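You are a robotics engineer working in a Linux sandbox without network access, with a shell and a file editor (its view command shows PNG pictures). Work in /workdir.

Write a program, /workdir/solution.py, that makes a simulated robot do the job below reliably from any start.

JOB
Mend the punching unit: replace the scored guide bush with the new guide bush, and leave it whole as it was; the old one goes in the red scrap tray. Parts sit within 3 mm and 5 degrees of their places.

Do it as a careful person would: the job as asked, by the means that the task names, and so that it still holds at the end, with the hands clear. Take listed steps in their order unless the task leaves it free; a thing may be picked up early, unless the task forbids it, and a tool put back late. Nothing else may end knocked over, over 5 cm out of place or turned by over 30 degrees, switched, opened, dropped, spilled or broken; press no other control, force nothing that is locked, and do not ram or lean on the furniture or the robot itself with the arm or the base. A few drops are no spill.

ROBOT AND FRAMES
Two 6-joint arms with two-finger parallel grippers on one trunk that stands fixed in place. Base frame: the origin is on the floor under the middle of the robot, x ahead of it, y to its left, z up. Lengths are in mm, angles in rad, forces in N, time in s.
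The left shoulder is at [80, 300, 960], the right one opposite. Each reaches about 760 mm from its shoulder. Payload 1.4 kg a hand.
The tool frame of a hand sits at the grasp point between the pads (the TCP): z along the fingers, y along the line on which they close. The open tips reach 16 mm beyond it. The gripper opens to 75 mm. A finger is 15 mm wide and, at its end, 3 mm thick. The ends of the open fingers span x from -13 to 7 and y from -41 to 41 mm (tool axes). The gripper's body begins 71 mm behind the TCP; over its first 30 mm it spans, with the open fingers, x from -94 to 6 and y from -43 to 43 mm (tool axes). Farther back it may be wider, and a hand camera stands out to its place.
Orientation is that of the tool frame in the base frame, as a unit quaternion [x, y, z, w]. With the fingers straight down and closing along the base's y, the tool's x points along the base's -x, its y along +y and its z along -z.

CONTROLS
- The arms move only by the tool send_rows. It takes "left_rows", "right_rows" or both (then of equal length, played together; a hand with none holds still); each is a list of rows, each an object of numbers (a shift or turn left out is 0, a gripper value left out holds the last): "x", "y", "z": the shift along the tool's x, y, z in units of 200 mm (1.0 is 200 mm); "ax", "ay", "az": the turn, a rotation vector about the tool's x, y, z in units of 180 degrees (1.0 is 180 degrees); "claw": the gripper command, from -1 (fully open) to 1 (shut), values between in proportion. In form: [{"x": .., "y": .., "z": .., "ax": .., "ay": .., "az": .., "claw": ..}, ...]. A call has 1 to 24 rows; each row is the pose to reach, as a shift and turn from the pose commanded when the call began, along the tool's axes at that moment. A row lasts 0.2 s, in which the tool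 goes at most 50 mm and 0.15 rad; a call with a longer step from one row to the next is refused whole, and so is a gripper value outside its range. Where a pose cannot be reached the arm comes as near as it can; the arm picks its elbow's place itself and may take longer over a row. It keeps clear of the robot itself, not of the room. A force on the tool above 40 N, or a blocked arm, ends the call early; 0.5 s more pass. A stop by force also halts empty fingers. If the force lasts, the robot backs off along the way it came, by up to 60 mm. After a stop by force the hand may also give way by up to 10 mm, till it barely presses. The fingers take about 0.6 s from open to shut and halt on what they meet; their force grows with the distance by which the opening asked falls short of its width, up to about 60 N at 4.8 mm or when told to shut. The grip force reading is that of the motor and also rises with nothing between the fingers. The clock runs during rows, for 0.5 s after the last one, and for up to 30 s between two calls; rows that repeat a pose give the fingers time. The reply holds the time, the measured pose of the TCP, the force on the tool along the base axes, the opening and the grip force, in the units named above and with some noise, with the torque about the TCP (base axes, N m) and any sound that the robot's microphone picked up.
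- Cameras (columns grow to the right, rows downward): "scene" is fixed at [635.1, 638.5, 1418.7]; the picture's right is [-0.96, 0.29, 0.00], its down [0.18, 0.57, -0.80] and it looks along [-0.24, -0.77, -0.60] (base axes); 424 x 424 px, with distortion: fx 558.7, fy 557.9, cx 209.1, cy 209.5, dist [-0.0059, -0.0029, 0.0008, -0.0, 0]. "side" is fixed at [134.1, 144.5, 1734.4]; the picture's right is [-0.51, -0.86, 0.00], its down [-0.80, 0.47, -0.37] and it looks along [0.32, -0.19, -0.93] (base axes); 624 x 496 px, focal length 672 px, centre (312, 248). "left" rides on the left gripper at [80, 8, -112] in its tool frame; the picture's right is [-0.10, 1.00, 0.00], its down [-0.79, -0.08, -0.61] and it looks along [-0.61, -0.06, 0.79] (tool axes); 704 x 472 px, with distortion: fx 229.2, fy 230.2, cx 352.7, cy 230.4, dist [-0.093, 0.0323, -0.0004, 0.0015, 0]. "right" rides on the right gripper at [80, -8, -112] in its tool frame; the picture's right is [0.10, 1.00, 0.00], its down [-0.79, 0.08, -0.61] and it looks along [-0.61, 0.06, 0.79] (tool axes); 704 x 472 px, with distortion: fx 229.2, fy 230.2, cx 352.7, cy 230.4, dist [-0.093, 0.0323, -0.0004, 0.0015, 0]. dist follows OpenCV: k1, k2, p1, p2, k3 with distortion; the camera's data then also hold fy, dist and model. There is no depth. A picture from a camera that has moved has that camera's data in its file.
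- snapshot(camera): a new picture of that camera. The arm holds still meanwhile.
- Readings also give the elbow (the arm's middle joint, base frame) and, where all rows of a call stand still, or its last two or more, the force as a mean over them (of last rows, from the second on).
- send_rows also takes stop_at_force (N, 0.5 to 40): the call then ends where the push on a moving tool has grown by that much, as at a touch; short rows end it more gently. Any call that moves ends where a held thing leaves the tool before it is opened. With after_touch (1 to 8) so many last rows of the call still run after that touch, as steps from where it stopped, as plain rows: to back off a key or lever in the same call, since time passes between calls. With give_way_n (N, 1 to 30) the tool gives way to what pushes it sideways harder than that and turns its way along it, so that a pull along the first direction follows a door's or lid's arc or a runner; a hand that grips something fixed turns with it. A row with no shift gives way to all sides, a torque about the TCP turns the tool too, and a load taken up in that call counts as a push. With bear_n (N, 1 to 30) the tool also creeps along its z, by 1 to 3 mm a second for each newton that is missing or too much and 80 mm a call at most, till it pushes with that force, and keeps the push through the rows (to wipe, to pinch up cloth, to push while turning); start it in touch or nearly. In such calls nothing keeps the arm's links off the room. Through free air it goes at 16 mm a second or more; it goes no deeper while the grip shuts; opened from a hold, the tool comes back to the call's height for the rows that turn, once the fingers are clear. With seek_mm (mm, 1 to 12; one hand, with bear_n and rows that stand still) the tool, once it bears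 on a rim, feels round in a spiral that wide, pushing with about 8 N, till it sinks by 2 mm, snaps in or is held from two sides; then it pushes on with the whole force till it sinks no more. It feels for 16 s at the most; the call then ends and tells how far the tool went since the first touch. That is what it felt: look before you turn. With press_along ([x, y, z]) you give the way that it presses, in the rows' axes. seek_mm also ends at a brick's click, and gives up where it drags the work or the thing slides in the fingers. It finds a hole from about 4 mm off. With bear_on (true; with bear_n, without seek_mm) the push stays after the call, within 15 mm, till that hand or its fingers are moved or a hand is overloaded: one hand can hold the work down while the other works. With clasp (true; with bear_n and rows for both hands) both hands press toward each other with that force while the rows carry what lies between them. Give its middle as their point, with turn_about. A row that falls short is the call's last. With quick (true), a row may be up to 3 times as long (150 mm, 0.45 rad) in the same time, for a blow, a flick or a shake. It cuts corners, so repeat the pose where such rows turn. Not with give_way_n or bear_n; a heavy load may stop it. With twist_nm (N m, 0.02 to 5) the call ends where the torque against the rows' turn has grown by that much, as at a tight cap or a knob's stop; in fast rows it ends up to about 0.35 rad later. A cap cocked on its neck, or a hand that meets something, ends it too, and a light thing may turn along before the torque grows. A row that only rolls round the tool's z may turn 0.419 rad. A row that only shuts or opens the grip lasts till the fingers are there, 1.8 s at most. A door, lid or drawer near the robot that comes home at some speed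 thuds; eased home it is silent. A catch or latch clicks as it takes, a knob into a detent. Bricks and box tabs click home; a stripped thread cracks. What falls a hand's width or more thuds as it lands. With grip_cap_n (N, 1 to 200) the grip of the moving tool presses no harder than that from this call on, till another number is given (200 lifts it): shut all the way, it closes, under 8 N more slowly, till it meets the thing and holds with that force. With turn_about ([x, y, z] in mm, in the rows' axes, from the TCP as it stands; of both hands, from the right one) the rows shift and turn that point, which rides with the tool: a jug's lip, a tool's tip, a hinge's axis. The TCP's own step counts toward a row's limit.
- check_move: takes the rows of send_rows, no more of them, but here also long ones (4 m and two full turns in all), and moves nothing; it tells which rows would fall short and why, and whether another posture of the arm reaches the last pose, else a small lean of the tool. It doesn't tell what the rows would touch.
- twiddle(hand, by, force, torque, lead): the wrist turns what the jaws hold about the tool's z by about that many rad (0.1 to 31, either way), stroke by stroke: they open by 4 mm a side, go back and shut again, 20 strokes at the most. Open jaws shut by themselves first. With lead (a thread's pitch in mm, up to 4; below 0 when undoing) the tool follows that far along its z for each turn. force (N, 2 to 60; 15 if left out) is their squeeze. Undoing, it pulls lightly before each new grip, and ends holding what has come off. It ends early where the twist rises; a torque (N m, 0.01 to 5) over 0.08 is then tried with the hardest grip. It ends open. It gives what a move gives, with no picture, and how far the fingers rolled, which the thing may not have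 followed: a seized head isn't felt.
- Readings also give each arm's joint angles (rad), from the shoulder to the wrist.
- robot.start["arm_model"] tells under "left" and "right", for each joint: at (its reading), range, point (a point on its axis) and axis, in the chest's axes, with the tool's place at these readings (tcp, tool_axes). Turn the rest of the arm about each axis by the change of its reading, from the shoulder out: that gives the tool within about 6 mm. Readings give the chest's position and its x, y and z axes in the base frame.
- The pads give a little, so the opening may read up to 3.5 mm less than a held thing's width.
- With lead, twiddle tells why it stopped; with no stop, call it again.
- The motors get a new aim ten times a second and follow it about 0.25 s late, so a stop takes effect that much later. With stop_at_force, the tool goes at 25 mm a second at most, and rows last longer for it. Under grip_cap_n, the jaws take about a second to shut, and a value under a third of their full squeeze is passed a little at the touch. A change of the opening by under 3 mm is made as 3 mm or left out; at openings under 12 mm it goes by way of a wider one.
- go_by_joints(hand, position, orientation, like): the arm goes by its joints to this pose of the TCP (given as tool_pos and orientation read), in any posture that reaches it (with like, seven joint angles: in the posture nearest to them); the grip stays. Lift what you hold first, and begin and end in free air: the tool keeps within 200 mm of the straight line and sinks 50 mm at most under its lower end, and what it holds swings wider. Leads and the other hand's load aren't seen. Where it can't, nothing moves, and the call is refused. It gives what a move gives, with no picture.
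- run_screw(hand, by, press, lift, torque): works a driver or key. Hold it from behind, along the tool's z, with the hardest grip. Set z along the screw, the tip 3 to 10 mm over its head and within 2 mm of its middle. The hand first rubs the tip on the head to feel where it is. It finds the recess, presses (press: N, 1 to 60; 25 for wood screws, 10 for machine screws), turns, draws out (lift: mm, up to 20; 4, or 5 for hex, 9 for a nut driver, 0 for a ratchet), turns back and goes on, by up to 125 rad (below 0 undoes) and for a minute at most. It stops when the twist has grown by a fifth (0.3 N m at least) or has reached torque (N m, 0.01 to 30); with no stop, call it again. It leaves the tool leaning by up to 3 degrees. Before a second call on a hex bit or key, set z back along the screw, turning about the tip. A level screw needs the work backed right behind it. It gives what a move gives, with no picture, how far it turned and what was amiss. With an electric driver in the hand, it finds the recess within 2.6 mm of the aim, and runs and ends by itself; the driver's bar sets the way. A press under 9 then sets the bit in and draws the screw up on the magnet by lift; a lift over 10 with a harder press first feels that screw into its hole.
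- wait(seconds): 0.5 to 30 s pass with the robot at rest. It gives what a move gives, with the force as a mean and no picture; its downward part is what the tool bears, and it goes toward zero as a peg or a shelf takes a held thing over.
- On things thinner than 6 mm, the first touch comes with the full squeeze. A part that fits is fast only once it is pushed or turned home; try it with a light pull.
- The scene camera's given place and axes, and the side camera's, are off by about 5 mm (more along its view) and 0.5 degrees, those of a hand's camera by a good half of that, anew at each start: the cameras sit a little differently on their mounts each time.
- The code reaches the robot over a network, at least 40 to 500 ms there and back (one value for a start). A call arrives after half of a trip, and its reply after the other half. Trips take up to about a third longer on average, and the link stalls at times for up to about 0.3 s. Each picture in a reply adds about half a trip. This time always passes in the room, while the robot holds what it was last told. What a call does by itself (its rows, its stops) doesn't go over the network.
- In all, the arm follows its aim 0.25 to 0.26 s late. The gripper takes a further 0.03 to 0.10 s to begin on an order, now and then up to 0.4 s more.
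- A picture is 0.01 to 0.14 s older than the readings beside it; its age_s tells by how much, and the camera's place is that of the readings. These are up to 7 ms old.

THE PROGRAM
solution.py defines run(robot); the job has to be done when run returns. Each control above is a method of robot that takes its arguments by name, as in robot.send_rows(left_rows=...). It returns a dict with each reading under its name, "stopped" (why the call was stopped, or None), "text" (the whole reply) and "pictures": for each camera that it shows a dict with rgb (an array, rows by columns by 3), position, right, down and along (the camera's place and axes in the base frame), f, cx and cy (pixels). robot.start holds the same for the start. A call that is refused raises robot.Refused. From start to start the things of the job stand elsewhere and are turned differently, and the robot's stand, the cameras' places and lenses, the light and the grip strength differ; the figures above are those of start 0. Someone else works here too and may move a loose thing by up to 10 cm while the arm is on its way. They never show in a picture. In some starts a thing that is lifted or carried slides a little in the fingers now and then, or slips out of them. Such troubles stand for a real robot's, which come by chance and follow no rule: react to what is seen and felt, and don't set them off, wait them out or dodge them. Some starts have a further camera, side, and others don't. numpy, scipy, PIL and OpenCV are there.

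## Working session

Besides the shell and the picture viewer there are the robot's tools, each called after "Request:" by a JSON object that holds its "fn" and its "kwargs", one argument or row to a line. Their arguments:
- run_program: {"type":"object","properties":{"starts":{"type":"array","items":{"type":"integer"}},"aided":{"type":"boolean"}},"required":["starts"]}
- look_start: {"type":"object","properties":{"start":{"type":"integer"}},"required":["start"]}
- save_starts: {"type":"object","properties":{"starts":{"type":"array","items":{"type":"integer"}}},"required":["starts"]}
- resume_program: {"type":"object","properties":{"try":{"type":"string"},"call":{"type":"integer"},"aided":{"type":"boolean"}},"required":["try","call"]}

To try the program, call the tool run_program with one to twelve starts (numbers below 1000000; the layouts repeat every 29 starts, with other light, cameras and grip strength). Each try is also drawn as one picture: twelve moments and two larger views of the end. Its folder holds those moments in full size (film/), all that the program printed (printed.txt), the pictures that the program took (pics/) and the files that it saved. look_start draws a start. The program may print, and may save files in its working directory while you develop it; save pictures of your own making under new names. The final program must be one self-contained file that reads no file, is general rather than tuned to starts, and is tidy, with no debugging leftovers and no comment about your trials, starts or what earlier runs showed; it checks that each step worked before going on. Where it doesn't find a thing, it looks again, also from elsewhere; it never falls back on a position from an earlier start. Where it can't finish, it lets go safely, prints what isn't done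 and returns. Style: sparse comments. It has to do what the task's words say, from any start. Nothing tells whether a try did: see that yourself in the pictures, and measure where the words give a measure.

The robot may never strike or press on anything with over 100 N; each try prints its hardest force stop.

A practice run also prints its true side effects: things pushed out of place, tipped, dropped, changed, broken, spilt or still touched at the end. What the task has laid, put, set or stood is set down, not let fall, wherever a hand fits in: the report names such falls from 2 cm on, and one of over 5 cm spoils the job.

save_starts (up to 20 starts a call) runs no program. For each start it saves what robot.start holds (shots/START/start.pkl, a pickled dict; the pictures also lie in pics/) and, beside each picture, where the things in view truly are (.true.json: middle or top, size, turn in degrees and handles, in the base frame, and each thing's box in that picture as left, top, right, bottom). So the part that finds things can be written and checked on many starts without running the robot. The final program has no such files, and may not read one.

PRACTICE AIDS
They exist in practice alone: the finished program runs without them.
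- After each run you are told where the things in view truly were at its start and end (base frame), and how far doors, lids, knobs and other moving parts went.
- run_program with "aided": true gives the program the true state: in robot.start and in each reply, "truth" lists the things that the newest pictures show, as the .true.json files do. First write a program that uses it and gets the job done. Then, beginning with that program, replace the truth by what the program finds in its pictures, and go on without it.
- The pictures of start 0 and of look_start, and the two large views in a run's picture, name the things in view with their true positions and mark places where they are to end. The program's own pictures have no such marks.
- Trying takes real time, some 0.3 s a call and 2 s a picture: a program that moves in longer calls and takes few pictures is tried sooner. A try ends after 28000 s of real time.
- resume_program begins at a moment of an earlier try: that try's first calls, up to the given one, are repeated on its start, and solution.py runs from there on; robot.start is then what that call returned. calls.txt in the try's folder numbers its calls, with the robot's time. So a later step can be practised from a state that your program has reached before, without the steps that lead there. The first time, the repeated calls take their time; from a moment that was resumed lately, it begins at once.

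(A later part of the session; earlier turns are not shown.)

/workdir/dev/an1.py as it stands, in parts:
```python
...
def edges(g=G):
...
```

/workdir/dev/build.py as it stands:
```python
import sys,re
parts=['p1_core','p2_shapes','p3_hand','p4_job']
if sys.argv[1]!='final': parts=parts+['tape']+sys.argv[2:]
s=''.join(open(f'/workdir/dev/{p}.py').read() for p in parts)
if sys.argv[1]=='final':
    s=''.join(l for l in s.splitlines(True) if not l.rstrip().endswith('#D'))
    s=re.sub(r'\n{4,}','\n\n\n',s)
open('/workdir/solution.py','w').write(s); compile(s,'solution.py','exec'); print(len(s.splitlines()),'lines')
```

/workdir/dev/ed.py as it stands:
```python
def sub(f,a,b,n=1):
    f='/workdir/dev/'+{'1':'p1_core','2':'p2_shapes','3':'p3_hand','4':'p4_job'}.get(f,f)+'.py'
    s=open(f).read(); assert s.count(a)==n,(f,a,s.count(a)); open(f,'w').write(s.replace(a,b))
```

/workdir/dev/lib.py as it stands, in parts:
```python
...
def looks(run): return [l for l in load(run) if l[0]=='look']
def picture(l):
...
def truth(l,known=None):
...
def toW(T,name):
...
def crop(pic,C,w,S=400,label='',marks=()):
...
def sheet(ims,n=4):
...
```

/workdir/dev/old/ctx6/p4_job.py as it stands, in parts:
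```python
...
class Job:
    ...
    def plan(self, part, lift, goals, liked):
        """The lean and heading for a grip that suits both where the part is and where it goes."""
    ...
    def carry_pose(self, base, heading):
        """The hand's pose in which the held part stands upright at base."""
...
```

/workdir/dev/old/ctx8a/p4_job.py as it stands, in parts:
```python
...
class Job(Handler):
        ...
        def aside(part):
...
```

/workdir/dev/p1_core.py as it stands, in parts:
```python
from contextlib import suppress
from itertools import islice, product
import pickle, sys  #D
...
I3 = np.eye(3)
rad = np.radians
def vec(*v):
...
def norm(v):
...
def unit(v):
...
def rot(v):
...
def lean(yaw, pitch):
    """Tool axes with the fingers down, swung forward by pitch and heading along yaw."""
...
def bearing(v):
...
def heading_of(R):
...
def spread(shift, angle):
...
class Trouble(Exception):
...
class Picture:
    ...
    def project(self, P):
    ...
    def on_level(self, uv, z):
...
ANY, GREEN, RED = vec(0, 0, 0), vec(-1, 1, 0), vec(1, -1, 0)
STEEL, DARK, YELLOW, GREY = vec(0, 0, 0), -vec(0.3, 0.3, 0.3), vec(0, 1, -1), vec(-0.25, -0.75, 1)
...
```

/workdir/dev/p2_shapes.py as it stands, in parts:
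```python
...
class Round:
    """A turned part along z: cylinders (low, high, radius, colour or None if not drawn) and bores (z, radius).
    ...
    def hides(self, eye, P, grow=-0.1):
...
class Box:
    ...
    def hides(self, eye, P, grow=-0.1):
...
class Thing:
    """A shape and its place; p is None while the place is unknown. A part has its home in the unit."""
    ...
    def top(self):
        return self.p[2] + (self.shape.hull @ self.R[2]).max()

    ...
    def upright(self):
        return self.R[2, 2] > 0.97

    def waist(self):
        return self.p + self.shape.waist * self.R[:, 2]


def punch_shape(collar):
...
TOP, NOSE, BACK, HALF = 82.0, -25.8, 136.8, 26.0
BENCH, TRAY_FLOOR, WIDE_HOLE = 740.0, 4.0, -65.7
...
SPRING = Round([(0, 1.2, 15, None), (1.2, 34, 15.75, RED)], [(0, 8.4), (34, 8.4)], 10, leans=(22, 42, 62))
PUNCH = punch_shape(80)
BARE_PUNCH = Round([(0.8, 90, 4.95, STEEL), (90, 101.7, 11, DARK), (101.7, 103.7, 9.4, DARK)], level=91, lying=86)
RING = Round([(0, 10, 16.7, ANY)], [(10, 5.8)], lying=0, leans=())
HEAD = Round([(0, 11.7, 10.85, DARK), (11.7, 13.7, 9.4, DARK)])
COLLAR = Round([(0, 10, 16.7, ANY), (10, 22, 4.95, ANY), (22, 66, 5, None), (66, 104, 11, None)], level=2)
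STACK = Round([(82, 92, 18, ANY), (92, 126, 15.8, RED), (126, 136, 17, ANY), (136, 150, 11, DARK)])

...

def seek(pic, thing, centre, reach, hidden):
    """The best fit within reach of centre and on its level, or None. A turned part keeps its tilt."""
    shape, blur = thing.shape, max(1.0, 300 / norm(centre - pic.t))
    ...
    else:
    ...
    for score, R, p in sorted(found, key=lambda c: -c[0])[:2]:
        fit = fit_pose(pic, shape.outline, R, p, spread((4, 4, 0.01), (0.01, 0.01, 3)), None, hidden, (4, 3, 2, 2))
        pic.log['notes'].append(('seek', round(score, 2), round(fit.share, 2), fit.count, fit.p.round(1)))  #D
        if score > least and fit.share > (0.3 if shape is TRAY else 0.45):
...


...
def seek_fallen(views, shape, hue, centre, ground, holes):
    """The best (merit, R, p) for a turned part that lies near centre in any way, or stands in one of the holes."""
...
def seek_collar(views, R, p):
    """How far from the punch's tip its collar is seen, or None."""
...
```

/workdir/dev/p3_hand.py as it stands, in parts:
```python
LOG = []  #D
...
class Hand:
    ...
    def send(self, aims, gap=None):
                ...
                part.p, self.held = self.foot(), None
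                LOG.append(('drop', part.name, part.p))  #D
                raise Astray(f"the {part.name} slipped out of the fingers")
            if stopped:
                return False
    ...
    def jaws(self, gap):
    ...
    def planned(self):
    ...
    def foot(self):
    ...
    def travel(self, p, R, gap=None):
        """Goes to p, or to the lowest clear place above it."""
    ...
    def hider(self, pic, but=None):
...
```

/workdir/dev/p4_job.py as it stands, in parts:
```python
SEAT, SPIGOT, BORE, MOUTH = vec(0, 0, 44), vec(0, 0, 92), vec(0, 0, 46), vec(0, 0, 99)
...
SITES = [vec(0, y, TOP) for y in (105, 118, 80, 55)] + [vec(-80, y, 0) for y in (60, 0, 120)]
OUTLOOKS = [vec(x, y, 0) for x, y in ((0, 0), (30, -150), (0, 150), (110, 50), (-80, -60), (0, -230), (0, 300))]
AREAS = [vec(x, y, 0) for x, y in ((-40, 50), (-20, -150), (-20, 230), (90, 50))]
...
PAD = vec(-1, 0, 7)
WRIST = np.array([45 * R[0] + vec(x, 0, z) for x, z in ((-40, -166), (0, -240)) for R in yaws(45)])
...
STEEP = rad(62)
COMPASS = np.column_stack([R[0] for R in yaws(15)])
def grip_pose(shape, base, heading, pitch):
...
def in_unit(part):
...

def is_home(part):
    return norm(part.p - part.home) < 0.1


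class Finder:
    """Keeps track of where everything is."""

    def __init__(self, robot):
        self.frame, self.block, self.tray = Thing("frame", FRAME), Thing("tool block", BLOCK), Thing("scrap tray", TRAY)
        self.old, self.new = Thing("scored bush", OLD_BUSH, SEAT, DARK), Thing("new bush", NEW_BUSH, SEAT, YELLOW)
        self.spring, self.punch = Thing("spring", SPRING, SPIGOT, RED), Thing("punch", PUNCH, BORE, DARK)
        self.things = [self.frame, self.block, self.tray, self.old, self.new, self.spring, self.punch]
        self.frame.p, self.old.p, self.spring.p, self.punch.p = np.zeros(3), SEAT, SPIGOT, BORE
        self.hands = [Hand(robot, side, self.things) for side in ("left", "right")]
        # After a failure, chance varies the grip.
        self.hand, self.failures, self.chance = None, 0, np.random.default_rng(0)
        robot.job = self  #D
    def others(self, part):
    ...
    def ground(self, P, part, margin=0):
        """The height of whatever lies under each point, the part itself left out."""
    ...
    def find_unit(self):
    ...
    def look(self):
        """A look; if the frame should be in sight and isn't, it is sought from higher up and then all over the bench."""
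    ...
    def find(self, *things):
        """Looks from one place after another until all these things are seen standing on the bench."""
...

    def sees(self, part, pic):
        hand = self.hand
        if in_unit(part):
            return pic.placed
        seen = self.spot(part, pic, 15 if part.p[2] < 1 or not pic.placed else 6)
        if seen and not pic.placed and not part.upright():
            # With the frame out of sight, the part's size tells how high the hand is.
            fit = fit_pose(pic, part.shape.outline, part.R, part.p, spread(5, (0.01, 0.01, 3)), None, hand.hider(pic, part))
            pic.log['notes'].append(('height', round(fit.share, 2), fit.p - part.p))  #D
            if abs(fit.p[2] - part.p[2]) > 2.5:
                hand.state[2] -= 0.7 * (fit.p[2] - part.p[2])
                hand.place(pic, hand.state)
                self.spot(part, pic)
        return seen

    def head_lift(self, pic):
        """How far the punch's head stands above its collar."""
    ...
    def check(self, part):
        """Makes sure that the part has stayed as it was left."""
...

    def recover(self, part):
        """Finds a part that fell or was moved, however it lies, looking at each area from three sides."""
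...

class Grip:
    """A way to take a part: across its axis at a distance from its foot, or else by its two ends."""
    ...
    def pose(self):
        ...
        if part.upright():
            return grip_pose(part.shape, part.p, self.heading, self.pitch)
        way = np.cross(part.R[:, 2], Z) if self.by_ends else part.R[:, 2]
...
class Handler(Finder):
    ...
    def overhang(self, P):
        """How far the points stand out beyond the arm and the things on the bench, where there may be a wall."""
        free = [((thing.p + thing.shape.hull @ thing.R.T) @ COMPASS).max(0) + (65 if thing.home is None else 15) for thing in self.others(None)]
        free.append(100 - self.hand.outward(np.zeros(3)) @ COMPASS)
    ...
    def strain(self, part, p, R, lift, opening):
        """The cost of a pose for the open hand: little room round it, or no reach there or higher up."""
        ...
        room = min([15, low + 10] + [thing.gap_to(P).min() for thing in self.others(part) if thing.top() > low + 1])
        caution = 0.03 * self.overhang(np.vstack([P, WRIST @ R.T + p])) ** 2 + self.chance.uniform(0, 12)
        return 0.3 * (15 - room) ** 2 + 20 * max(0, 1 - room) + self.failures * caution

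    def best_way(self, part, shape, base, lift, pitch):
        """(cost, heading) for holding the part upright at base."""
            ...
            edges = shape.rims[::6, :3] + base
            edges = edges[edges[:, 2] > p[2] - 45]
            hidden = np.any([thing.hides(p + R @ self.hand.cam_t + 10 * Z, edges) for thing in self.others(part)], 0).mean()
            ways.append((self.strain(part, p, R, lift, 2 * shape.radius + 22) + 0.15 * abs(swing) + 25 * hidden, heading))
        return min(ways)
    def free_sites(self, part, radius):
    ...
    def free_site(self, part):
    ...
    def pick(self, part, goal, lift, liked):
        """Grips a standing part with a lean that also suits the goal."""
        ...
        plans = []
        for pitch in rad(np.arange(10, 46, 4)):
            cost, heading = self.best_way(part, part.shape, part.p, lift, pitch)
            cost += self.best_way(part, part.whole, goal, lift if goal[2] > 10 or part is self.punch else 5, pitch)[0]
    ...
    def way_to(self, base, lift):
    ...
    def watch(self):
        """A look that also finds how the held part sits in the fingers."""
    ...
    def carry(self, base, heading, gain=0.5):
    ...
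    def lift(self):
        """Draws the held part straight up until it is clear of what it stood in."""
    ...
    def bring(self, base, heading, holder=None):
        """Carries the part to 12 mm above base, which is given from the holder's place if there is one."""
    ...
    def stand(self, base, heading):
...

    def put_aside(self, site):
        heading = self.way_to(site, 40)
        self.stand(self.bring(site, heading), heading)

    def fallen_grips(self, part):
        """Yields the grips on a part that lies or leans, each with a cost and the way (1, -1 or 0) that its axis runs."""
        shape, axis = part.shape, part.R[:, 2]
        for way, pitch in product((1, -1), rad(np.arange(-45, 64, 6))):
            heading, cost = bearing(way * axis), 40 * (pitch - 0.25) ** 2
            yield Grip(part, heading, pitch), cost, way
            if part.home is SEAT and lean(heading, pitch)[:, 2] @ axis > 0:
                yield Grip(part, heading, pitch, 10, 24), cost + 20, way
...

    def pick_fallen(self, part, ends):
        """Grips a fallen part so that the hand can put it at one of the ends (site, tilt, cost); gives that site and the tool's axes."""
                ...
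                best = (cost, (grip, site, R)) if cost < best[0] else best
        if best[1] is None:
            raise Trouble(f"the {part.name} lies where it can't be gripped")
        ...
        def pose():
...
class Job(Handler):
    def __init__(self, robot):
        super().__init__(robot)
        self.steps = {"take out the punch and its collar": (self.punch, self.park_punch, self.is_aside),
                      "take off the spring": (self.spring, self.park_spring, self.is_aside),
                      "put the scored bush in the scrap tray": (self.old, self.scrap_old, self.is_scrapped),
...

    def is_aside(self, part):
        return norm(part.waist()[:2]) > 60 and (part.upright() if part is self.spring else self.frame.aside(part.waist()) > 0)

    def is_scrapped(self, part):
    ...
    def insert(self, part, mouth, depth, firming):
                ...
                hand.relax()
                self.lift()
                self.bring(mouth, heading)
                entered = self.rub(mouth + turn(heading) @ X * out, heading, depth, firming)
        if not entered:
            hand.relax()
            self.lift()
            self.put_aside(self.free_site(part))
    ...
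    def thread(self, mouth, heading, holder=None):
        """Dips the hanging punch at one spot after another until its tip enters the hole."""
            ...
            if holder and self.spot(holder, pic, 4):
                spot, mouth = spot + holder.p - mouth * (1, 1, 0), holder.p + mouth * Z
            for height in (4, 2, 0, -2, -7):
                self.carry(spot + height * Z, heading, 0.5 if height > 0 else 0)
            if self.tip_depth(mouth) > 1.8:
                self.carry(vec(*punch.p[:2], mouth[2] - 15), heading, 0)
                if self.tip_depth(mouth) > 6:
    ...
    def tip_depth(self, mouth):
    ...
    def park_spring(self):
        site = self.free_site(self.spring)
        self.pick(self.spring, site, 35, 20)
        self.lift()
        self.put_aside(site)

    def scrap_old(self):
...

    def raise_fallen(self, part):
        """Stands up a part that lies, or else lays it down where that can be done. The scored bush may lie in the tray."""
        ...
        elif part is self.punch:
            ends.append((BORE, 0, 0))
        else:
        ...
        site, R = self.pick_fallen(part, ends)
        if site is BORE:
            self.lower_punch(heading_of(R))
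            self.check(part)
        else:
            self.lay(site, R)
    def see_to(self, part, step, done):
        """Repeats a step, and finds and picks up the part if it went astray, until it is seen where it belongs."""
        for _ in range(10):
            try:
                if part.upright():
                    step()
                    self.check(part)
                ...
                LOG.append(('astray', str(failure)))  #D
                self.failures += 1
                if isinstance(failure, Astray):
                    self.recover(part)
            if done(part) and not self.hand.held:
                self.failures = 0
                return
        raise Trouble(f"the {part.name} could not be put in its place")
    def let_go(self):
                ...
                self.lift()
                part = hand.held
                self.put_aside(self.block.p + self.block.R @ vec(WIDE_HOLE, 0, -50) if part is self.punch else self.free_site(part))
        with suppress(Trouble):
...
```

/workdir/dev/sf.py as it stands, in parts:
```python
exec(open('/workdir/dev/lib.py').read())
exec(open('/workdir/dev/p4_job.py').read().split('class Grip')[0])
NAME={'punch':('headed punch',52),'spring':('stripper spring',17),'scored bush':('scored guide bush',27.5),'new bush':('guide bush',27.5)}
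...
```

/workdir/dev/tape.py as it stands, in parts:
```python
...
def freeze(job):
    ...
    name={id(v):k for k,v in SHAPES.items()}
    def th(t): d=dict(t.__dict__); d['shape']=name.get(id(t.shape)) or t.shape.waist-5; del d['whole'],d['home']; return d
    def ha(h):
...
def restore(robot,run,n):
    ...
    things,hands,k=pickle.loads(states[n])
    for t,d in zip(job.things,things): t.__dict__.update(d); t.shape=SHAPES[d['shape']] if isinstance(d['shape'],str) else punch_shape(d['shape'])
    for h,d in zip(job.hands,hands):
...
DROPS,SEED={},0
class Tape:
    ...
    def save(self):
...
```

```bash
cd /workdir && cat > /tmp/e4.py <<'EOF'
exec(open('/workdir/dev/ed.py').read())
# shapes
sub('2','''COLLAR = Round([(0, 10, 16.7, ANY), (10, 22, 4.95, ANY), (22, 66, 5, None), (66, 104, 11, None)], level=2)
''','''# The collar with the punch standing in it: sunk in a hole, or on the same level.
COLLAR, FLAT_COLLAR = (Round([(0, 10, 16.7, ANY), (10, 22, 4.95, ANY), (22, 66, 5, None), (66, 104, 11, None)], level=2) for _ in range(2))
''')
sub('2','''        return self.R[2, 2] > 0.97

    def waist(self):
        return self.p + self.shape.waist * self.R[:, 2]
''','''        return self.R[2, 2] > 0.95

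    def waist(self):
        return self.p + self.shape.waist * self.R[:, 2]

    def base(self):
        """Where the part would stand if it were set upright about the place where it is gripped."""
        return self.p + self.shape.level * (self.R[:, 2] - Z)

    def hull(self):
        return self.p + self.shape.hull @ self.R.T
''')
sub('2','''        return self.p[2] + (self.shape.hull @ self.R[2]).max()''','''        return self.hull()[:, 2].max()''')
sub('2','''def seek(pic, thing, centre, reach, hidden):
    """The best fit within reach of centre and on its level, or None. A turned part keeps its tilt."""''','''def seek(pic, thing, centre, reach, hidden, rise=0.01):
    """The best fit within reach of centre and within rise of its level, or None. A turned part keeps its tilt."""''')
sub('2','''spread((4, 4, 0.01), (0.01, 0.01, 3)), None, hidden, (4, 3, 2, 2))
        pic.log''','''spread((4, 4, rise), (0.01, 0.01, 3)), None, hidden, (4, 3, 2, 2))
        pic.log''')
# hand
sub('3','''                LOG.append(('drop', part.name, part.p))  #D
''','''                LOG.append(('drop', part.name, part.p))  #D
                self.jaws(part.width + 20)
''')
# job
sub('4','''def is_home(part):
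    return norm(part.p - part.home) < 0.1
''','''def is_home(part):
    return norm(part.p - part.home) < 0.1


def before_nose(p):
    """Whether p is on the bench so near the frame's nose that the fingers can't get round a collar there."""
    return p[2] < 5 and abs(p[0]) < HALF + 20 and NOSE - 45 < p[1] < NOSE
''')
sub('4','''Thing("punch", PUNCH, BORE, DARK)
        self.things = [self.frame, self.block, self.tray, self.old, self.new, self.spring, self.punch]
''','''Thing("punch", PUNCH, BORE, DARK + GREY)
        # The collar has a place of its own only while it is off the punch.
        self.collar = Thing("collar", RING, SPIGOT + SPRING.high * Z, GREY)
        self.things = [self.frame, self.block, self.tray, self.old, self.new, self.spring, self.punch, self.collar]
''')
sub('4','''        # After a failure, chance varies the grip.
        self.hand, self.failures, self.chance''','''        # After a failure, grips are chosen with more caution and varied by chance.
        self.hand, self.failures, self.chance''')
s=open('/workdir/dev/p4_job.py').read()
a=s.index('    def sees(self'); b=s.index('    def head_lift(')
s=s[:a]+'''    def sees(self, part, pic):
        """Whether the part is about where it was, as far as the picture can tell."""
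        hand, hidden = self.hand, self.hand.hider(pic, part)
        if in_unit(part):
            return pic.placed
        if pic.placed:
            return self.spot(part, pic, 15 if part.p[2] < 1 else 6) or hidden(part.hull()).mean() > 0.6
        # With the frame out of sight, the part's size tells how high the hand is.
        fit = seek(pic, part, part.p, 15, hidden, 5)
        if fit:
            pic.log['notes'].append(('height', round(fit.share, 2), fit.p - part.p))  #D
            hand.state[2] -= 0.7 * (fit.p[2] - part.p[2]) * (abs(fit.p[2] - part.p[2]) > 2.5)
            hand.place(pic, hand.state)
        return self.spot(part, pic)

'''+s[b:]
a=s.index('    def recover(self'); b=s.index('class Grip:')
s=s[:a]+'''    def search(self, part, shape):
        """(R, p, views) for a part that fell or was moved, however it lies. Each area is looked at from three sides."""
        holes, most, place = part.home + np.arange(0, 56, 2)[:, None] * Z, 1.18, None
        for target in [part.waist() * (1, 1, 0)] + AREAS:
            views = list(islice(self.views(target, part), 3)) if most < 1.4 else []
            if views:
                merit, R, p = seek_fallen(views, shape, part.hue, target, lambda P: self.ground(P, part, -2), holes)
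                if part is self.punch and seek_collar(views, R, p) is not None:
                    merit += 0.2
                if merit > most:
                    most, place = merit, (R, p, views)
        if place is None:
            raise Trouble(f"the {part.name} was not found again")
        return place

    def recover(self, part):
        if part is self.punch:
            self.recover_punch()
            LOG.append(('found', part.name, part.p - (85 - 5) * Z * (part.shape.waist == 5), part.R[:, 2], part.shape.waist))  #D
            return
        R, p, views = self.search(part, part.whole)
        if part is self.spring:
            # Its ends look alike; what topples points away from where it stood.
            away = unit((p + 17 * R[:, 2] - part.waist()) * (1, 1, 0))
            if R[:, 2] @ (part.R[:, 2] + away / 2 + 2 * abs(R[2, 2]) * Z) < 0:
                R, p = R @ rot(X * np.pi), p + SPRING.high * R[:, 2]
        if R[2, 2] > 0.99:
            pic, R, level = views[-1][0], I3, self.ground(p, part, -2)
            if norm(p - part.home) < 3:
                p = part.home
            elif norm(p[:2]) > 10 and abs(p[2] - level) < 9:
                p = pic.on_level(pic.project(p), level)[0]
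        part.R, part.p = R, p
        LOG.append(('found', part.name, p, R[:, 2], part.shape.waist))  #D

    def recover_punch(self):
        punch, collar = self.punch, self.collar
        last, collar.p = punch.p if collar.p is None else collar.p, None
        punch.R, punch.p, views = self.search(punch, BARE_PUNCH)
        offset, level = seek_collar(views, punch.R, punch.p), self.ground(punch.p, punch, -2)
        seat = punch.p + (level - punch.p[2]) * punch.R[:, 2]
        punch.shape = punch.whole = BARE_PUNCH if offset is None or punch.upright() and before_nose(seat) else PUNCH
        if not punch.upright():
            punch.shape = BARE_PUNCH if offset is None else punch_shape(offset)
            if punch.waist()[2] < punch.shape.radius + 8:
                pic, waist = views[-1][0], punch.waist()
                punch.p = punch.p + pic.on_level(pic.project(waist), punch.shape.radius)[0] - waist
        elif punch.whole is PUNCH and norm(punch.p - BORE) < 4:
            punch.R, punch.p = I3, BORE
        elif punch.whole is PUNCH:
            punch.shape, punch.R, punch.p = COLLAR if level > punch.p[2] + 15 else FLAT_COLLAR, I3, vec(*seat[:2], level)
        if offset is None:
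            collar.p = last
            self.recover(collar)
        elif punch.whole is BARE_PUNCH:
            collar.p = seat * (1, 1, 0)


'''+s[b:]
open('/workdir/dev/p4_job.py','w').write(s)
sub('4','''            return grip_pose(part.shape, part.p, self.heading, self.pitch)''','''            return grip_pose(part.shape, part.base(), self.heading, self.pitch)''')
sub('4','''free = [((thing.p + thing.shape.hull @ thing.R.T) @ COMPASS).max(0) + (65''','''free = [(thing.hull() @ COMPASS).max(0) + (65''')
sub('4','''        caution = 0.03 * self.overhang(np.vstack([P, WRIST @ R.T + p])) ** 2 + self.chance.uniform(0, 12)
        return 0.3 * (15 - room) ** 2 + 20 * max(0, 1 - room) + self.failures * caution
''','''        blind = unit(vec(0, 40, 50) - p - R @ self.hand.cam_t) @ R @ self.hand.cam_R[:, 2] < 0.5
        caution = 0.03 * self.overhang(np.vstack([P, WRIST @ R.T + p])) ** 2 + 15 * blind + self.chance.uniform(0, 12)
        return 0.3 * (15 - room) ** 2 + 20 * max(0, 1 - room) + self.failures * caution

    def unseen(self, part, P, p, R):
        """The share of the part's points that other things hide from the hand in this pose."""
        return np.any([thing.hides(p + R @ self.hand.cam_t + 10 * Z, P) for thing in self.others(part)], 0).mean()
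''')
sub('4','''            edges = edges[edges[:, 2] > p[2] - 45]
            hidden = np.any([thing.hides(p + R @ self.hand.cam_t + 10 * Z, edges) for thing in self.others(part)], 0).mean()
''','''            hidden = self.unseen(part, edges[edges[:, 2] > p[2] - 45], p, R)
''')
sub('4','''        for pitch in rad(np.arange(10, 46, 4)):
            cost, heading = self.best_way(part, part.shape, part.p, lift, pitch)''','''        # Only a steep grip keeps the gripper clear of a punch that stands full height in its collar.
        for pitch in rad((45, 48) if part.shape is FLAT_COLLAR else np.arange(10, 46, 4)):
            cost, heading = self.best_way(part, part.shape, part.base(), lift, pitch)''')
sub('4','''    def put_aside(self, site):
        heading = self.way_to(site, 40)
        self.stand(self.bring(site, heading), heading)
''','''    def put_aside(self, site):
        heading = self.way_to(site, 40)
        self.stand(self.bring(site, heading), heading)

    def park(self, part, site):
        self.pick(part, site, 35, 20)
        self.lift()
        self.put_aside(site)
''')
sub('4','''lean(heading, pitch)[:, 2] @ axis > 0:''','''lean(heading, pitch)[:, 2] @ axis > 0.2:''')
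s=open('/workdir/dev/p4_job.py').read()
a=s.index('    def pick_fallen(self'); b=s.index('        if best[1] is None:')
s=s[:a]+'''    def prospect(self, part, site, towards):
        """What it would cost to stand the part up if it lay at the site with this bearing in degrees."""
        grips = ((0, -27), (0, -9), (180, 51))[:1 if part is self.punch else 3]
        turns = [lean(rad(towards + back), rad(pitch)) for back, pitch in grips]
        return min([300] + [self.strain(part, site + part.shape.radius * Z - R @ PAD, R, 30, 52) for R in turns])

    def pick_fallen(self, part, ends):
        """Grips a fallen part so that the hand can put it at one of the ends (site, tilt, cost); gives that site and the tool's axes."""
        hand, plans = self.hand, []
        prospect = cache(lambda site, towards: self.prospect(part, vec(*site), towards))
        for grip, first, way in self.fallen_grips(part):
            first += self.strain(part, *grip.pose(), 30, grip.opening) + 60 * self.unseen(part, part.hull(), *grip.pose())
            swung = (grip.heading - hand.heading(part.p) + np.pi) % (2 * np.pi) - np.pi
            for (site, tilt, cost), swing in product(ends, rad(np.arange(-105, 106, 15))):
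                end, heading = grip.pitch + way * (np.arccos(part.R[2, 2]) - tilt), hand.heading(site) + swing
                # A hanging punch can only be seen, and so be threaded, with the camera under the hand and above the tip.
                suits = way > 0 and end < STEEP if part is self.punch and not tilt else way or tilt == part.whole.lying
                if suits and first < 1000 and -1.1 < end < 1.6 and abs(swing - swung) < 2.6:
                    towards = round(np.degrees(bearing(part.R[:, 2]) + heading - grip.heading) / 15) * 15 % 360
                    cost += prospect(tuple(site), towards) if tilt > 1 and part is not self.old else 8 * abs(swing)
                    plans.append((first + cost + 12 * end ** 2 + 5 * abs(swing - swung), grip, site, tilt, lean(heading, end)))
        best = 900, None
        for cost, grip, site, tilt, R in sorted(plans, key=lambda plan: plan[0]):
            if cost < best[0]:
                at = part.whole.waist - part.shape.waist + grip.at
                p = site + Z * ((at * Z - part.whole.hull) @ rot(Y * tilt)[2]).max() - R @ PAD
                cost += self.strain(part, p, R, 105 if part is self.punch and not tilt else 30, grip.opening)
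                best = (cost, (grip, site, R)) if cost < best[0] else best
'''+s[b:]
open('/workdir/dev/p4_job.py','w').write(s)
sub('1','''from itertools import''','''from functools import cache
from itertools import''')
sub('4','''(self.punch, self.park_punch, self.is_aside),
                      "take off the spring": (self.spring, self.park_spring, self.is_aside),''','''(self.punch, self.park_punch, self.is_parked),
                      "take off the spring": (self.spring, self.park_spring, is_aside),''')
sub('4','''    def is_aside(self, part):
        return norm(part.waist()[:2]) > 60 and (part.upright() if part is self.spring else self.frame.aside(part.waist()) > 0)
''','''    def is_parked(self, punch):
        safe = punch.shape is COLLAR or punch.whole is PUNCH and not punch.upright()
        return safe and self.frame.aside(punch.waist()) > 30
''')
sub('4','''def is_home(part):''','''def is_aside(part):
    return part.upright() and norm(part.p[:2]) > 45


def is_home(part):''')
sub('4','''                spot, mouth = spot + holder.p - mouth * (1, 1, 0), holder.p + mouth * Z
''','''                shift = (holder.p - mouth) * (1, 1, 0)
                spot, mouth = spot + shift, mouth + shift
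''')
sub('4','''            if self.tip_depth(mouth) > 1.8:
''','''            if punch.whole is BARE_PUNCH:
                if hand.foot()[2] < mouth[2] - 4:
                    return True
            elif self.tip_depth(mouth) > 1.8:
''')
sub('4','''        site = self.free_site(self.spring)
        self.pick(self.spring, site, 35, 20)
        self.lift()
        self.put_aside(site)
''','''        self.park(self.spring, self.free_site(self.spring))
''')
sub('4','''        self.lift()
        self.lower_punch(self.way_to(BORE, 105))

    def lower_punch(self, heading):
        hand, top = self.hand, self.spring.top()
''','''        self.lift()
        hand, heading, top = self.hand, self.way_to(BORE, 105), self.spring.top()
''')
sub('4','''    def raise_fallen(self, part):''','''    def rejoin(self):
        """Puts the bare punch's tip in the collar, and draws the collar with it to where the fingers can get at it."""
        hand, punch, collar, new = self.hand, self.punch, self.collar, self.new
        route = [collar.p]
        if before_nose(collar.p):
            route += [vec(-50, collar.p[1], 0), CLEARING]
            if not hand.held and new.upright() and norm(new.p - CLEARING + 20 * X) < 65:
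                self.park(new, max(self.free_sites(new, 18), key=lambda site: site[1] - site[2]))
        self.pick(punch, collar.p, 90, 20)
        heading = heading_of(hand.planned()[1])
        if norm(hand.foot() - collar.p) > 8:
            self.lift()
            heading = self.way_to(collar.p, 90)
            if not any(self.thread(self.bring(RING.high * Z, heading, collar), heading, collar) for _ in range(4)):
                raise Trouble("the punch would not go into its collar")
        start, route[0], collar.p = collar.p, collar.p, None
        for a, b in zip(route, route[1:]):
            for spot in np.linspace(a, b, int(norm(b - a) / 20) + 2):
                self.carry(spot + 3 * Z, heading)
                hand.look()
        self.stand(route[-1], heading)
        self.recover(punch)

    def raise_fallen(self, part):''')
sub('4','''        start, route[0], collar.p = collar.p, collar.p, None
''','''        route[0], collar.p = collar.p, None
''')
sub('4','''            ends.append((BORE, 0, 0))''','''            ends.append((BORE if shape is PUNCH else self.collar.p, 0, 0))''')
sub('4','''        if site is BORE:
            self.lower_punch(heading_of(R))
            self.check(part)
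''','''        if part is self.punch and site is ends[-1][0]:
            self.hand.travel(*self.hand.carry_pose(part.p * (1, 1, 0), heading_of(R)))
            self.watch()
''')
sub('4','''        for _ in range(10):
            try:
                if part.upright():
                    step()''','''        for attempt in range(12):
            self.failures = min(attempt, 3)
            try:
                if part.upright() and part.whole is BARE_PUNCH:
                    self.rejoin()
                elif part.upright():
                    step()''')
sub('4','''                self.failures += 1
''','')
sub('4','''                self.failures = 0
                return''','''                return''')
sub('4','''                part = hand.held
                self.put_aside(self.block.p + self.block.R @ vec(WIDE_HOLE, 0, -50) if part is self.punch else self.free_site(part))''','''                part, hole = hand.held, self.block.p + self.block.R @ X * WIDE_HOLE
                self.put_aside(hole + Z * (-50 if part.whole is PUNCH else 6) if part is self.punch else self.free_site(part))''')
sub('4','''OUTLOOKS = [''','''CLEARING = vec(-56, -15, 0)
OUTLOOKS = [''')
sub('tape','''d['shape']=name.get(id(t.shape)) or t.shape.waist-5; del d['whole'],d['home']; return d''','''d['shape']=name.get(id(t.shape)) or t.shape.waist-5; d['whole']=name[id(t.whole)]; del d['home'],d['hue']; return d''')
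sub('tape','''t.__dict__.update(d); t.shape=''','''d.pop('hue',0); w=d.pop('whole',None); t.whole=SHAPES[w] if w else t.whole; t.__dict__.update(d); t.shape=''')
EOF
python3 /tmp/e4.py && python3 --version && python3 dev/build.py dev && for s in 1 2 5 6 7 12 13 20; do python3 dev/sum.py runs/035_start$s | grep drop; done; grep -n "is_aside" dev/p4_job.py; cat dev/xd.py; ls dev/x*.py; cat dev/x9.py 2>/dev/null
```

```text
Python 3.13.15
1791 lines
 9 c33 drop punch (8 -33 148)
 7 c24 drop punch (7 -33 146)
 7 c24 drop punch (9 -34 148)
 7 c23 drop punch (14 -59 138)
 8 c26 drop punch (11 -61 125)
 7 c24 drop punch (19 -75 63)
 7 c24 drop punch (14 -66 105)
 7 c25 drop punch (10 -56 146)
27:def is_aside(part):
486:                      "take off the spring": (self.spring, self.park_spring, is_aside),
DROPS.update({'spring':1,'scored bush':1,'new bush':1})
dev/x1.py
dev/x2.py
dev/x3.py
dev/x4.py
dev/x5.py
dev/xd.py
dev/xp.py
dev/xt.py
```

```bash
cd /workdir && cat > dev/xq.py <<'EOF'


DROPS.update({'punch': 1})
def run(robot):
    robot = Tape(robot); job = Job(robot)
    try:
        job.find_unit(); job.find(job.new, job.block, job.tray)
        job.see_to(job.punch, job.park_punch, job.is_parked)
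        if not job.punch.upright(): job.see_to(job.punch, job.refit_punch, is_home)
        print('OK')
    except Trouble as t:
        print('Trouble', t)
    finally:
        pickle.dump(LOG, open('log.pkl', 'wb')); robot.save()
EOF
python3 dev/build.py dev xq
```

```text
1805 lines
```

Request:
{"fn": "run_program", "kwargs": {
  "starts": [1,6,7,12],
  "aided": true
}}

```text
start 1: the program ran to its end; ended at 181 s after 88 calls; force stops 0; side effects: none; picture: runs/037_start1/film.png
truly, at the start (base frame, mm): guide bush middle [489.0, -293.0, 767.0], turned -157.0 degrees; stripper spring middle [483.0, -122.0, 849.0], turned -90.0 degrees; spring collar middle [483.0, -122.0, 871.0], turned -90.0 degrees; headed punch middle [483.0, -122.0, 838.0], turned -90.0 degrees; scored guide bush middle [483.0, -122.0, 811.0], turned -90.0 degrees; red scrap tray top [473.0, 100.0, 744.0], turned -90.0 degrees; tool block middle [463.0, -215.0, 755.0], turned -90.0 degrees; punching unit frame middle [483.0, -66.0, 781.0], turned -90.0 degrees; scrap tray middle [473.0, 100.0, 754.0], turned -90.0 degrees; green plug gauge middle [449.0, 253.0, 773.0], turned -90.0 degrees; blue plug gauge middle [425.0, 297.0, 773.0], turned -90.0 degrees; red plug gauge middle [497.0, 253.0, 773.0], turned -90.0 degrees; white plug gauge middle [473.0, 297.0, 773.0], turned -90.0 degrees; gauge block middle [473.0, 275.0, 751.0], turned -90.0 degrees; yellow plug gauge middle [521.0, 297.0, 773.0], turned -90.0 degrees; leaflet middle [680.0, -69.0, 873.0], turned -86.0 degrees
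truly, at the end (base frame, mm): guide bush middle [489.0, -293.0, 767.0], turned -157.0 degrees; stripper spring middle [483.0, -121.0, 849.0], turned -90.0 degrees; spring collar middle [495.0, -214.0, 775.0], turned -55.0 degrees; headed punch middle [496.0, -214.0, 798.0], turned -67.0 degrees; scored guide bush middle [483.0, -122.0, 811.0], turned -90.0 degrees; red scrap tray top [473.0, 100.0, 744.0], turned -90.0 degrees; tool block middle [463.0, -215.0, 755.0], turned -90.0 degrees; punching unit frame middle [483.0, -67.0, 781.0], turned -90.0 degrees; leaflet middle [680.0, -69.0, 873.0], turned -86.0 degrees; blue plug gauge middle [425.0, 297.0, 773.0], turned -90.0 degrees; scrap tray middle [473.0, 100.0, 754.0], turned -90.0 degrees; green plug gauge middle [449.0, 253.0, 773.0], turned -90.0 degrees; white plug gauge middle [473.0, 297.0, 773.0], turned -90.0 degrees; red plug gauge middle [497.0, 253.0, 773.0], turned -90.0 degrees; gauge block middle [473.0, 275.0, 751.0], turned -90.0 degrees; yellow plug gauge middle [521.0, 297.0, 773.0], turned -90.0 degrees
OK

start 6: the program crashed; ended at 179 s after 49 calls; force stops 0; side effects: none; picture: runs/037_start6/film.png
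truly, at the start (base frame, mm): guide bush middle [502.0, -300.0, 767.0], turned -93.0 degrees; stripper spring middle [483.0, -122.0, 849.0], turned -90.0 degrees; spring collar middle [483.0, -122.0, 871.0], turned -90.0 degrees; headed punch middle [483.0, -122.0, 838.0], turned -90.0 degrees; scored guide bush middle [483.0, -122.0, 811.0], turned -90.0 degrees; red scrap tray top [473.0, 100.0, 744.0], turned -90.0 degrees; tool block middle [463.0, -215.0, 755.0], turned -90.0 degrees; punching unit frame middle [483.0, -66.0, 781.0], turned -90.0 degrees; scrap tray middle [473.0, 100.0, 754.0], turned -90.0 degrees; green plug gauge middle [449.0, 253.0, 773.0], turned -90.0 degrees; blue plug gauge middle [425.0, 297.0, 773.0], turned -90.0 degrees; red plug gauge middle [497.0, 253.0, 773.0], turned -90.0 degrees; white plug gauge middle [473.0, 297.0, 773.0], turned -90.0 degrees; gauge block middle [473.0, 275.0, 751.0], turned -90.0 degrees; yellow plug gauge middle [521.0, 297.0, 773.0], turned -90.0 degrees; leaflet middle [654.0, -194.0, 873.0], turned -92.0 degrees
truly, at the end (base frame, mm): guide bush middle [502.0, -300.0, 767.0], turned -90.0 degrees; stripper spring middle [483.0, -122.0, 849.0], turned -90.0 degrees; spring collar middle [480.0, -279.0, 757.0], turned 117.0 degrees; headed punch middle [483.0, -250.0, 772.0], turned 109.0 degrees; scored guide bush middle [483.0, -122.0, 811.0], turned -90.0 degrees; red scrap tray top [473.0, 100.0, 744.0], turned -90.0 degrees; tool block middle [463.0, -216.0, 755.0], turned -90.0 degrees; leaflet middle [654.0, -194.0, 873.0], turned -92.0 degrees; punching unit frame middle [483.0, -66.0, 781.0], turned -90.0 degrees; blue plug gauge middle [425.0, 297.0, 773.0], turned -90.0 degrees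; green plug gauge middle [449.0, 253.0, 773.0], turned -90.0 degrees; white plug gauge middle [473.0, 297.0, 773.0], turned -90.0 degrees; red plug gauge middle [497.0, 253.0, 773.0], turned -90.0 degrees; gauge block middle [473.0, 275.0, 751.0], turned -90.0 degrees; yellow plug gauge middle [521.0, 297.0, 773.0], turned -90.0 degrees; stamped bracket middle [417.0, 470.0, 751.0], turned -90.0 degrees
ent call last):
  File "solution.py", line 1689, in see_to
    step()
    ~~~~^^
  File "solution.py", line 1596, in park_punch
    if self.thread(self.bring(BLOCK.high * Z, heading, block), heading, block):
                   ~~~~~~~~~~^^^^^^^^^^^^^^^^^^^^^^^^^^^^^^^^
  File "solution.py", line 1366, in bring
    hand.travel(*hand.carry_pose(base + (holder.p if holder else 0), heading))
    ~~~~~~~~~~~^^^^^^^^^^^^^^^^^^^^^^^^^^^^^^^^^^^^^^^^^^^^^^^^^^^^^^^^^^^^^^^
  File "solution.py", line 915, in travel
    if self.follow([pose for pair in zip([self.pose()] + poses, poses) for pose in between(*pair, 12 if self.held else 30)], gap):
       ~~~~~~~~~~~^^^^^^^^^^^^^^^^^^^^^^^^^^^^^^^^^^^^^^^^^^^^^^^^^^^^^^^^^^^^^^^^^^^^^^^^^^^^^^^^^^^^^^^^^^^^^^^^^^^^^^^^^^^^^^^
  File "solution.py", line 823, in follow
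    if not self.send(aims, gap):
           ~~~~~~~~~^^^^^^^^^^^
  File "solution.py", line 803, in send
    raise Astray(f"the {part.name} slipped out of the fingers")
<run_path>.Astray: the punch slipped out of the fingers

During handling of the above exception, another exception occurred:

Traceback (most recent call last):
  File "solution.py", line 1799, in run
    job.see_to(job.punch, job.park_punch, job.is_parked)
    ~~~~~~~~~~^^^^^^^^^^^^^^^^^^^^^^^^^^^^^^^^^^^^^^^^^^
  File "solution.py", line 1698, in see_to
    self.recover(part)
    ~~~~~~~~~~~~^^^^^^
  File "solution.py", line 1170, in recover
    self.recover_punch()
    ~~~~~~~~~~~~~~~~~~^^
  File "solution.py", line 1196, in recover_punch
    punch.shape = BARE_PUNCH if offset is None else punch_shape(offset)
                                                    ~~~~~~~~~~~^^^^^^^^
  File "solution.py", line 432, in punch_shape
    return Round([(0.8, collar, 4.95, STEEL), (collar, collar + 10, 16.8, STEEL), (collar + 10, 90, 4.95, STEEL),
  File "solution.py", line 340, in __init__
    self.rims = np.vstack([circle(z, r) for low, high, r, _ in self.drawn for z in (low, high)[high - low < 3:]]
                                                                                   ~~~~~~~~~~~^^^^^^^^^^^^^^^^^
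TypeError: slice indices must be integers or None or have an __index__ method

start 7: the program ran to its end; ended at 281 s after 68 calls; force stops 0; side effects: none; picture: runs/037_start7/film.png
truly, at the start (base frame, mm): guide bush middle [403.0, -129.0, 767.0], turned 112.0 degrees; stripper spring middle [483.0, -122.0, 849.0], turned -90.0 degrees; spring collar middle [483.0, -122.0, 871.0], turned -90.0 degrees; headed punch middle [483.0, -122.0, 838.0], turned -90.0 degrees; scored guide bush middle [483.0, -122.0, 811.0], turned -90.0 degrees; red scrap tray top [473.0, 100.0, 744.0], turned -90.0 degrees; tool block middle [463.0, -215.0, 755.0], turned -90.0 degrees; punching unit frame middle [483.0, -66.0, 781.0], turned -90.0 degrees; scrap tray middle [473.0, 100.0, 754.0], turned -90.0 degrees; green plug gauge middle [449.0, 253.0, 773.0], turned -90.0 degrees; blue plug gauge middle [425.0, 297.0, 773.0], turned -90.0 degrees; red plug gauge middle [497.0, 253.0, 773.0], turned -90.0 degrees; white plug gauge middle [473.0, 297.0, 773.0], turned -90.0 degrees; gauge block middle [473.0, 275.0, 751.0], turned -90.0 degrees; leaflet middle [662.0, -140.0, 873.0], turned -89.0 degrees; yellow plug gauge middle [521.0, 297.0, 773.0], turned -90.0 degrees
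truly, at the end (base frame, mm): guide bush middle [403.0, -129.0, 767.0], turned 112.0 degrees; stripper spring middle [483.0, -122.0, 849.0], turned -90.0 degrees; spring collar middle [477.0, -248.0, 781.0], turned 68.0 degrees; headed punch middle [477.0, -243.0, 790.0], turned 71.0 degrees; scored guide bush middle [483.0, -122.0, 811.0], turned -90.0 degrees; red scrap tray top [473.0, 100.0, 744.0], turned -90.0 degrees; leaflet middle [662.0, -140.0, 873.0], turned -89.0 degrees; punching unit frame middle [483.0, -66.0, 781.0], turned -90.0 degrees; tool block middle [463.0, -215.0, 755.0], turned -90.0 degrees; blue plug gauge middle [425.0, 297.0, 773.0], turned -90.0 degrees; scrap tray middle [473.0, 100.0, 754.0], turned -90.0 degrees; green plug gauge middle [449.0, 253.0, 773.0], turned -90.0 degrees; white plug gauge middle [473.0, 297.0, 773.0], turned -90.0 degrees; red plug gauge middle [497.0, 253.0, 773.0], turned -90.0 degrees; gauge block middle [473.0, 275.0, 751.0], turned -90.0 degrees; yellow plug gauge middle [521.0, 297.0, 773.0], turned -90.0 degrees
Trouble the punch was not found again

start 12: the program ran to its end; ended at 560 s after 128 calls; force stops 0; side effects: pu collar is still touched; picture: runs/037_start12/film.png
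truly, at the start (base frame, mm): guide bush middle [442.0, -291.0, 767.0], turned -108.0 degrees; stripper spring middle [483.0, -122.0, 849.0], turned -90.0 degrees; spring collar middle [483.0, -122.0, 871.0], turned -90.0 degrees; headed punch middle [483.0, -122.0, 838.0], turned -90.0 degrees; scored guide bush middle [483.0, -122.0, 811.0], turned -90.0 degrees; red scrap tray top [473.0, 100.0, 744.0], turned -90.0 degrees; blue plug gauge middle [425.0, 297.0, 773.0], turned -90.0 degrees; green plug gauge middle [449.0, 253.0, 773.0], turned -90.0 degrees; white plug gauge middle [473.0, 297.0, 773.0], turned -90.0 degrees; red plug gauge middle [497.0, 253.0, 773.0], turned -90.0 degrees; tool block middle [463.0, -215.0, 755.0], turned -90.0 degrees; gauge block middle [473.0, 275.0, 751.0], turned -90.0 degrees; yellow plug gauge middle [521.0, 297.0, 773.0], turned -90.0 degrees; stamped bracket middle [417.0, 470.0, 751.0], turned -90.0 degrees; punching unit frame middle [483.0, -66.0, 781.0], turned -90.0 degrees; scrap tray middle [473.0, 100.0, 754.0], turned -90.0 degrees
truly, at the end (base frame, mm): guide bush middle [442.0, -291.0, 767.0], turned -108.0 degrees; stripper spring middle [483.0, -122.0, 849.0], turned -90.0 degrees; spring collar middle [366.0, -238.0, 1010.0], turned -92.0 degrees; headed punch middle [526.0, -67.0, 748.0], turned 167.0 degrees; scored guide bush middle [483.0, -122.0, 811.0], turned -90.0 degrees; red scrap tray top [473.0, 100.0, 744.0], turned -90.0 degrees; tool block middle [463.0, -215.0, 755.0], turned -90.0 degrees; blue plug gauge middle [425.0, 297.0, 773.0], turned -90.0 degrees; green plug gauge middle [449.0, 253.0, 773.0], turned -90.0 degrees; white plug gauge middle [473.0, 297.0, 773.0], turned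 -90.0 degrees; punching unit frame middle [483.0, -67.0, 781.0], turned -90.0 degrees; red plug gauge middle [497.0, 253.0, 773.0], turned -90.0 degrees; gauge block middle [473.0, 275.0, 751.0], turned -90.0 degrees; yellow plug gauge middle [521.0, 297.0, 773.0], turned -90.0 degrees; stamped bracket middle [417.0, 470.0, 751.0], turned -90.0 degrees; leaflet middle [683.0, -161.0, 873.0], turned -87.0 degrees
Trouble the tool block was lost from sight
```

```bash
cd /workdir && python3 dev/sum.py runs/037_start{1,7,12} | cut -c1-170; python3 - <<'EOF'
exec(open('/workdir/dev/lib.py').read())
for run in ('037_start7','037_start12','037_start6'):
    L=looks(run); print(run,[(i,l[1][:5]) for i,l in enumerate(L)][6:40])
EOF
```

```text
== 037_start1 OK | 
 7 c25 drop punch (9 -32 148)
  10 any 0 1.08 0.82 other 34 0.97 0.51
  found punch (0 0 98) t0 err (0 -0 0) T 0
== 037_start7 Trouble the punch was not found again | 
 8 c25 drop punch (9 -57 135)
  11 any 39 0.4 0.44 other 30 0.42 0.35
  14 any 73 0.43 0.43 other 56 0.42 0.4
  17 any 144 0.37 0.59 other 131 0.38 0.56
  21 any 63 0.47 0.41 other 54 0.45 0.36
  24 any 65 0.47 0.39 other 64 0.43 0.37
== 037_start12 Trouble the tool block was lost from sight | 
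 7 c24 drop punch (17 -76 63)
  10 any 1 0.6 0.83 other 81 0.29 0.42
  found punch (13 -80 2) t0 err (2 2 -90) T 0
 12 c39 the punch is not where it was
  15 any 49 0.57 0.41 other 52 0.45 0.4
  18 any 44 0.39 0.4 other 70 0.35 0.43
  21 any 1 0.55 0.87 other 81 0.46 0.44
  found punch (11 -80 2) t0 err (-0 2 -90) T 0
 23 c63 the punch is not where it was
  26 any 1 0.42 0.59 other 49 0.55 0.4
  29 any 75 0.45 0.44 other 94 0.39 0.4
  32 any 75 0.6 0.48 other 58 0.51 0.47
  36 any 134 0.39 0.36 other 61 0.33 0.41
  39 any 90 0.41 0.41 other 99 0.27 0.4
  found punch (11 -80 2) t0 err (-0 2 -90) T 0
037_start7 [(6, 'close'), (7, 'grasp'), (8, 'lift'), (9, 'views'), (10, 'views'), (11, 'views'), (12, 'views'), (13, 'views'), (14, 'views'), (15, 'views'), (16, 'views'), (17, 'views'), (18, 'views'), (19, 'views'), (20, 'views'), (21, 'views'), (22, 'views'), (23, 'views'), (24, 'views')]
037_start12 [(6, 'grasp'), (7, 'lift'), (8, 'views'), (9, 'views'), (10, 'views'), (11, 'grasp'), (12, 'close'), (13, 'views'), (14, 'views'), (15, 'views'), (16, 'views'), (17, 'views'), (18, 'views'), (19, 'views'), (20, 'views'), (21, 'views'), (22, 'grasp'), (23, 'close'), (24, 'views'), (25, 'views'), (26, 'views'), (27, 'views'), (28, 'views'), (29, 'views'), (30, 'views'), (31, 'views'), (32, 'views'), (33, 'views'), (34, 'views'), (35, 'views'), (36, 'views'), (37, 'views'), (38, 'views'), (39, 'views')]
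037_start6 [(6, 'grasp'), (7, 'lift'), (8, 'views'), (9, 'views'), (10, 'views'), (11, 'views'), (12, 'views'), (13, 'views'), (14, 'views'), (15, 'views'), (16, 'views')]
```

```bash
cd /workdir && python3 - <<'EOF'
exec(open('/workdir/dev/lib.py').read())
ims=[]
for run,idx,C in (('037_start7',(9,10,11),vec(-5,-115,45)),('037_start12',(8,10,12),vec(14,-80,70)),('037_start6',(8,9,10),vec(0,-130,30))):
    L=looks(run)
    for i in idx: ims.append(crop(picture(L[i]),C,200,380,f'{run} {i}'))
sheet(ims,3)
L=looks('037_start12'); T=truth(L[10]); print(toW(T,'headed punch'),T['headed punch'].get('tilt'),toW(T,'spring collar'),T['spring collar'].get('tilt'),[n for n in L[10][4]['notes'] if n[0]=='collar'])
EOF
```

```text
(array([ 11. , -81.5,  92. ]), np.float64(0.13962634015954636)) 0 (array([ 10. , -74.5,  35. ]), np.float64(-0.15707963267948966)) 0 [('collar', np.float64(0.46), np.int64(5), 0.29), ('collar', np.float64(0.46), np.int64(5), 0.29)]
```

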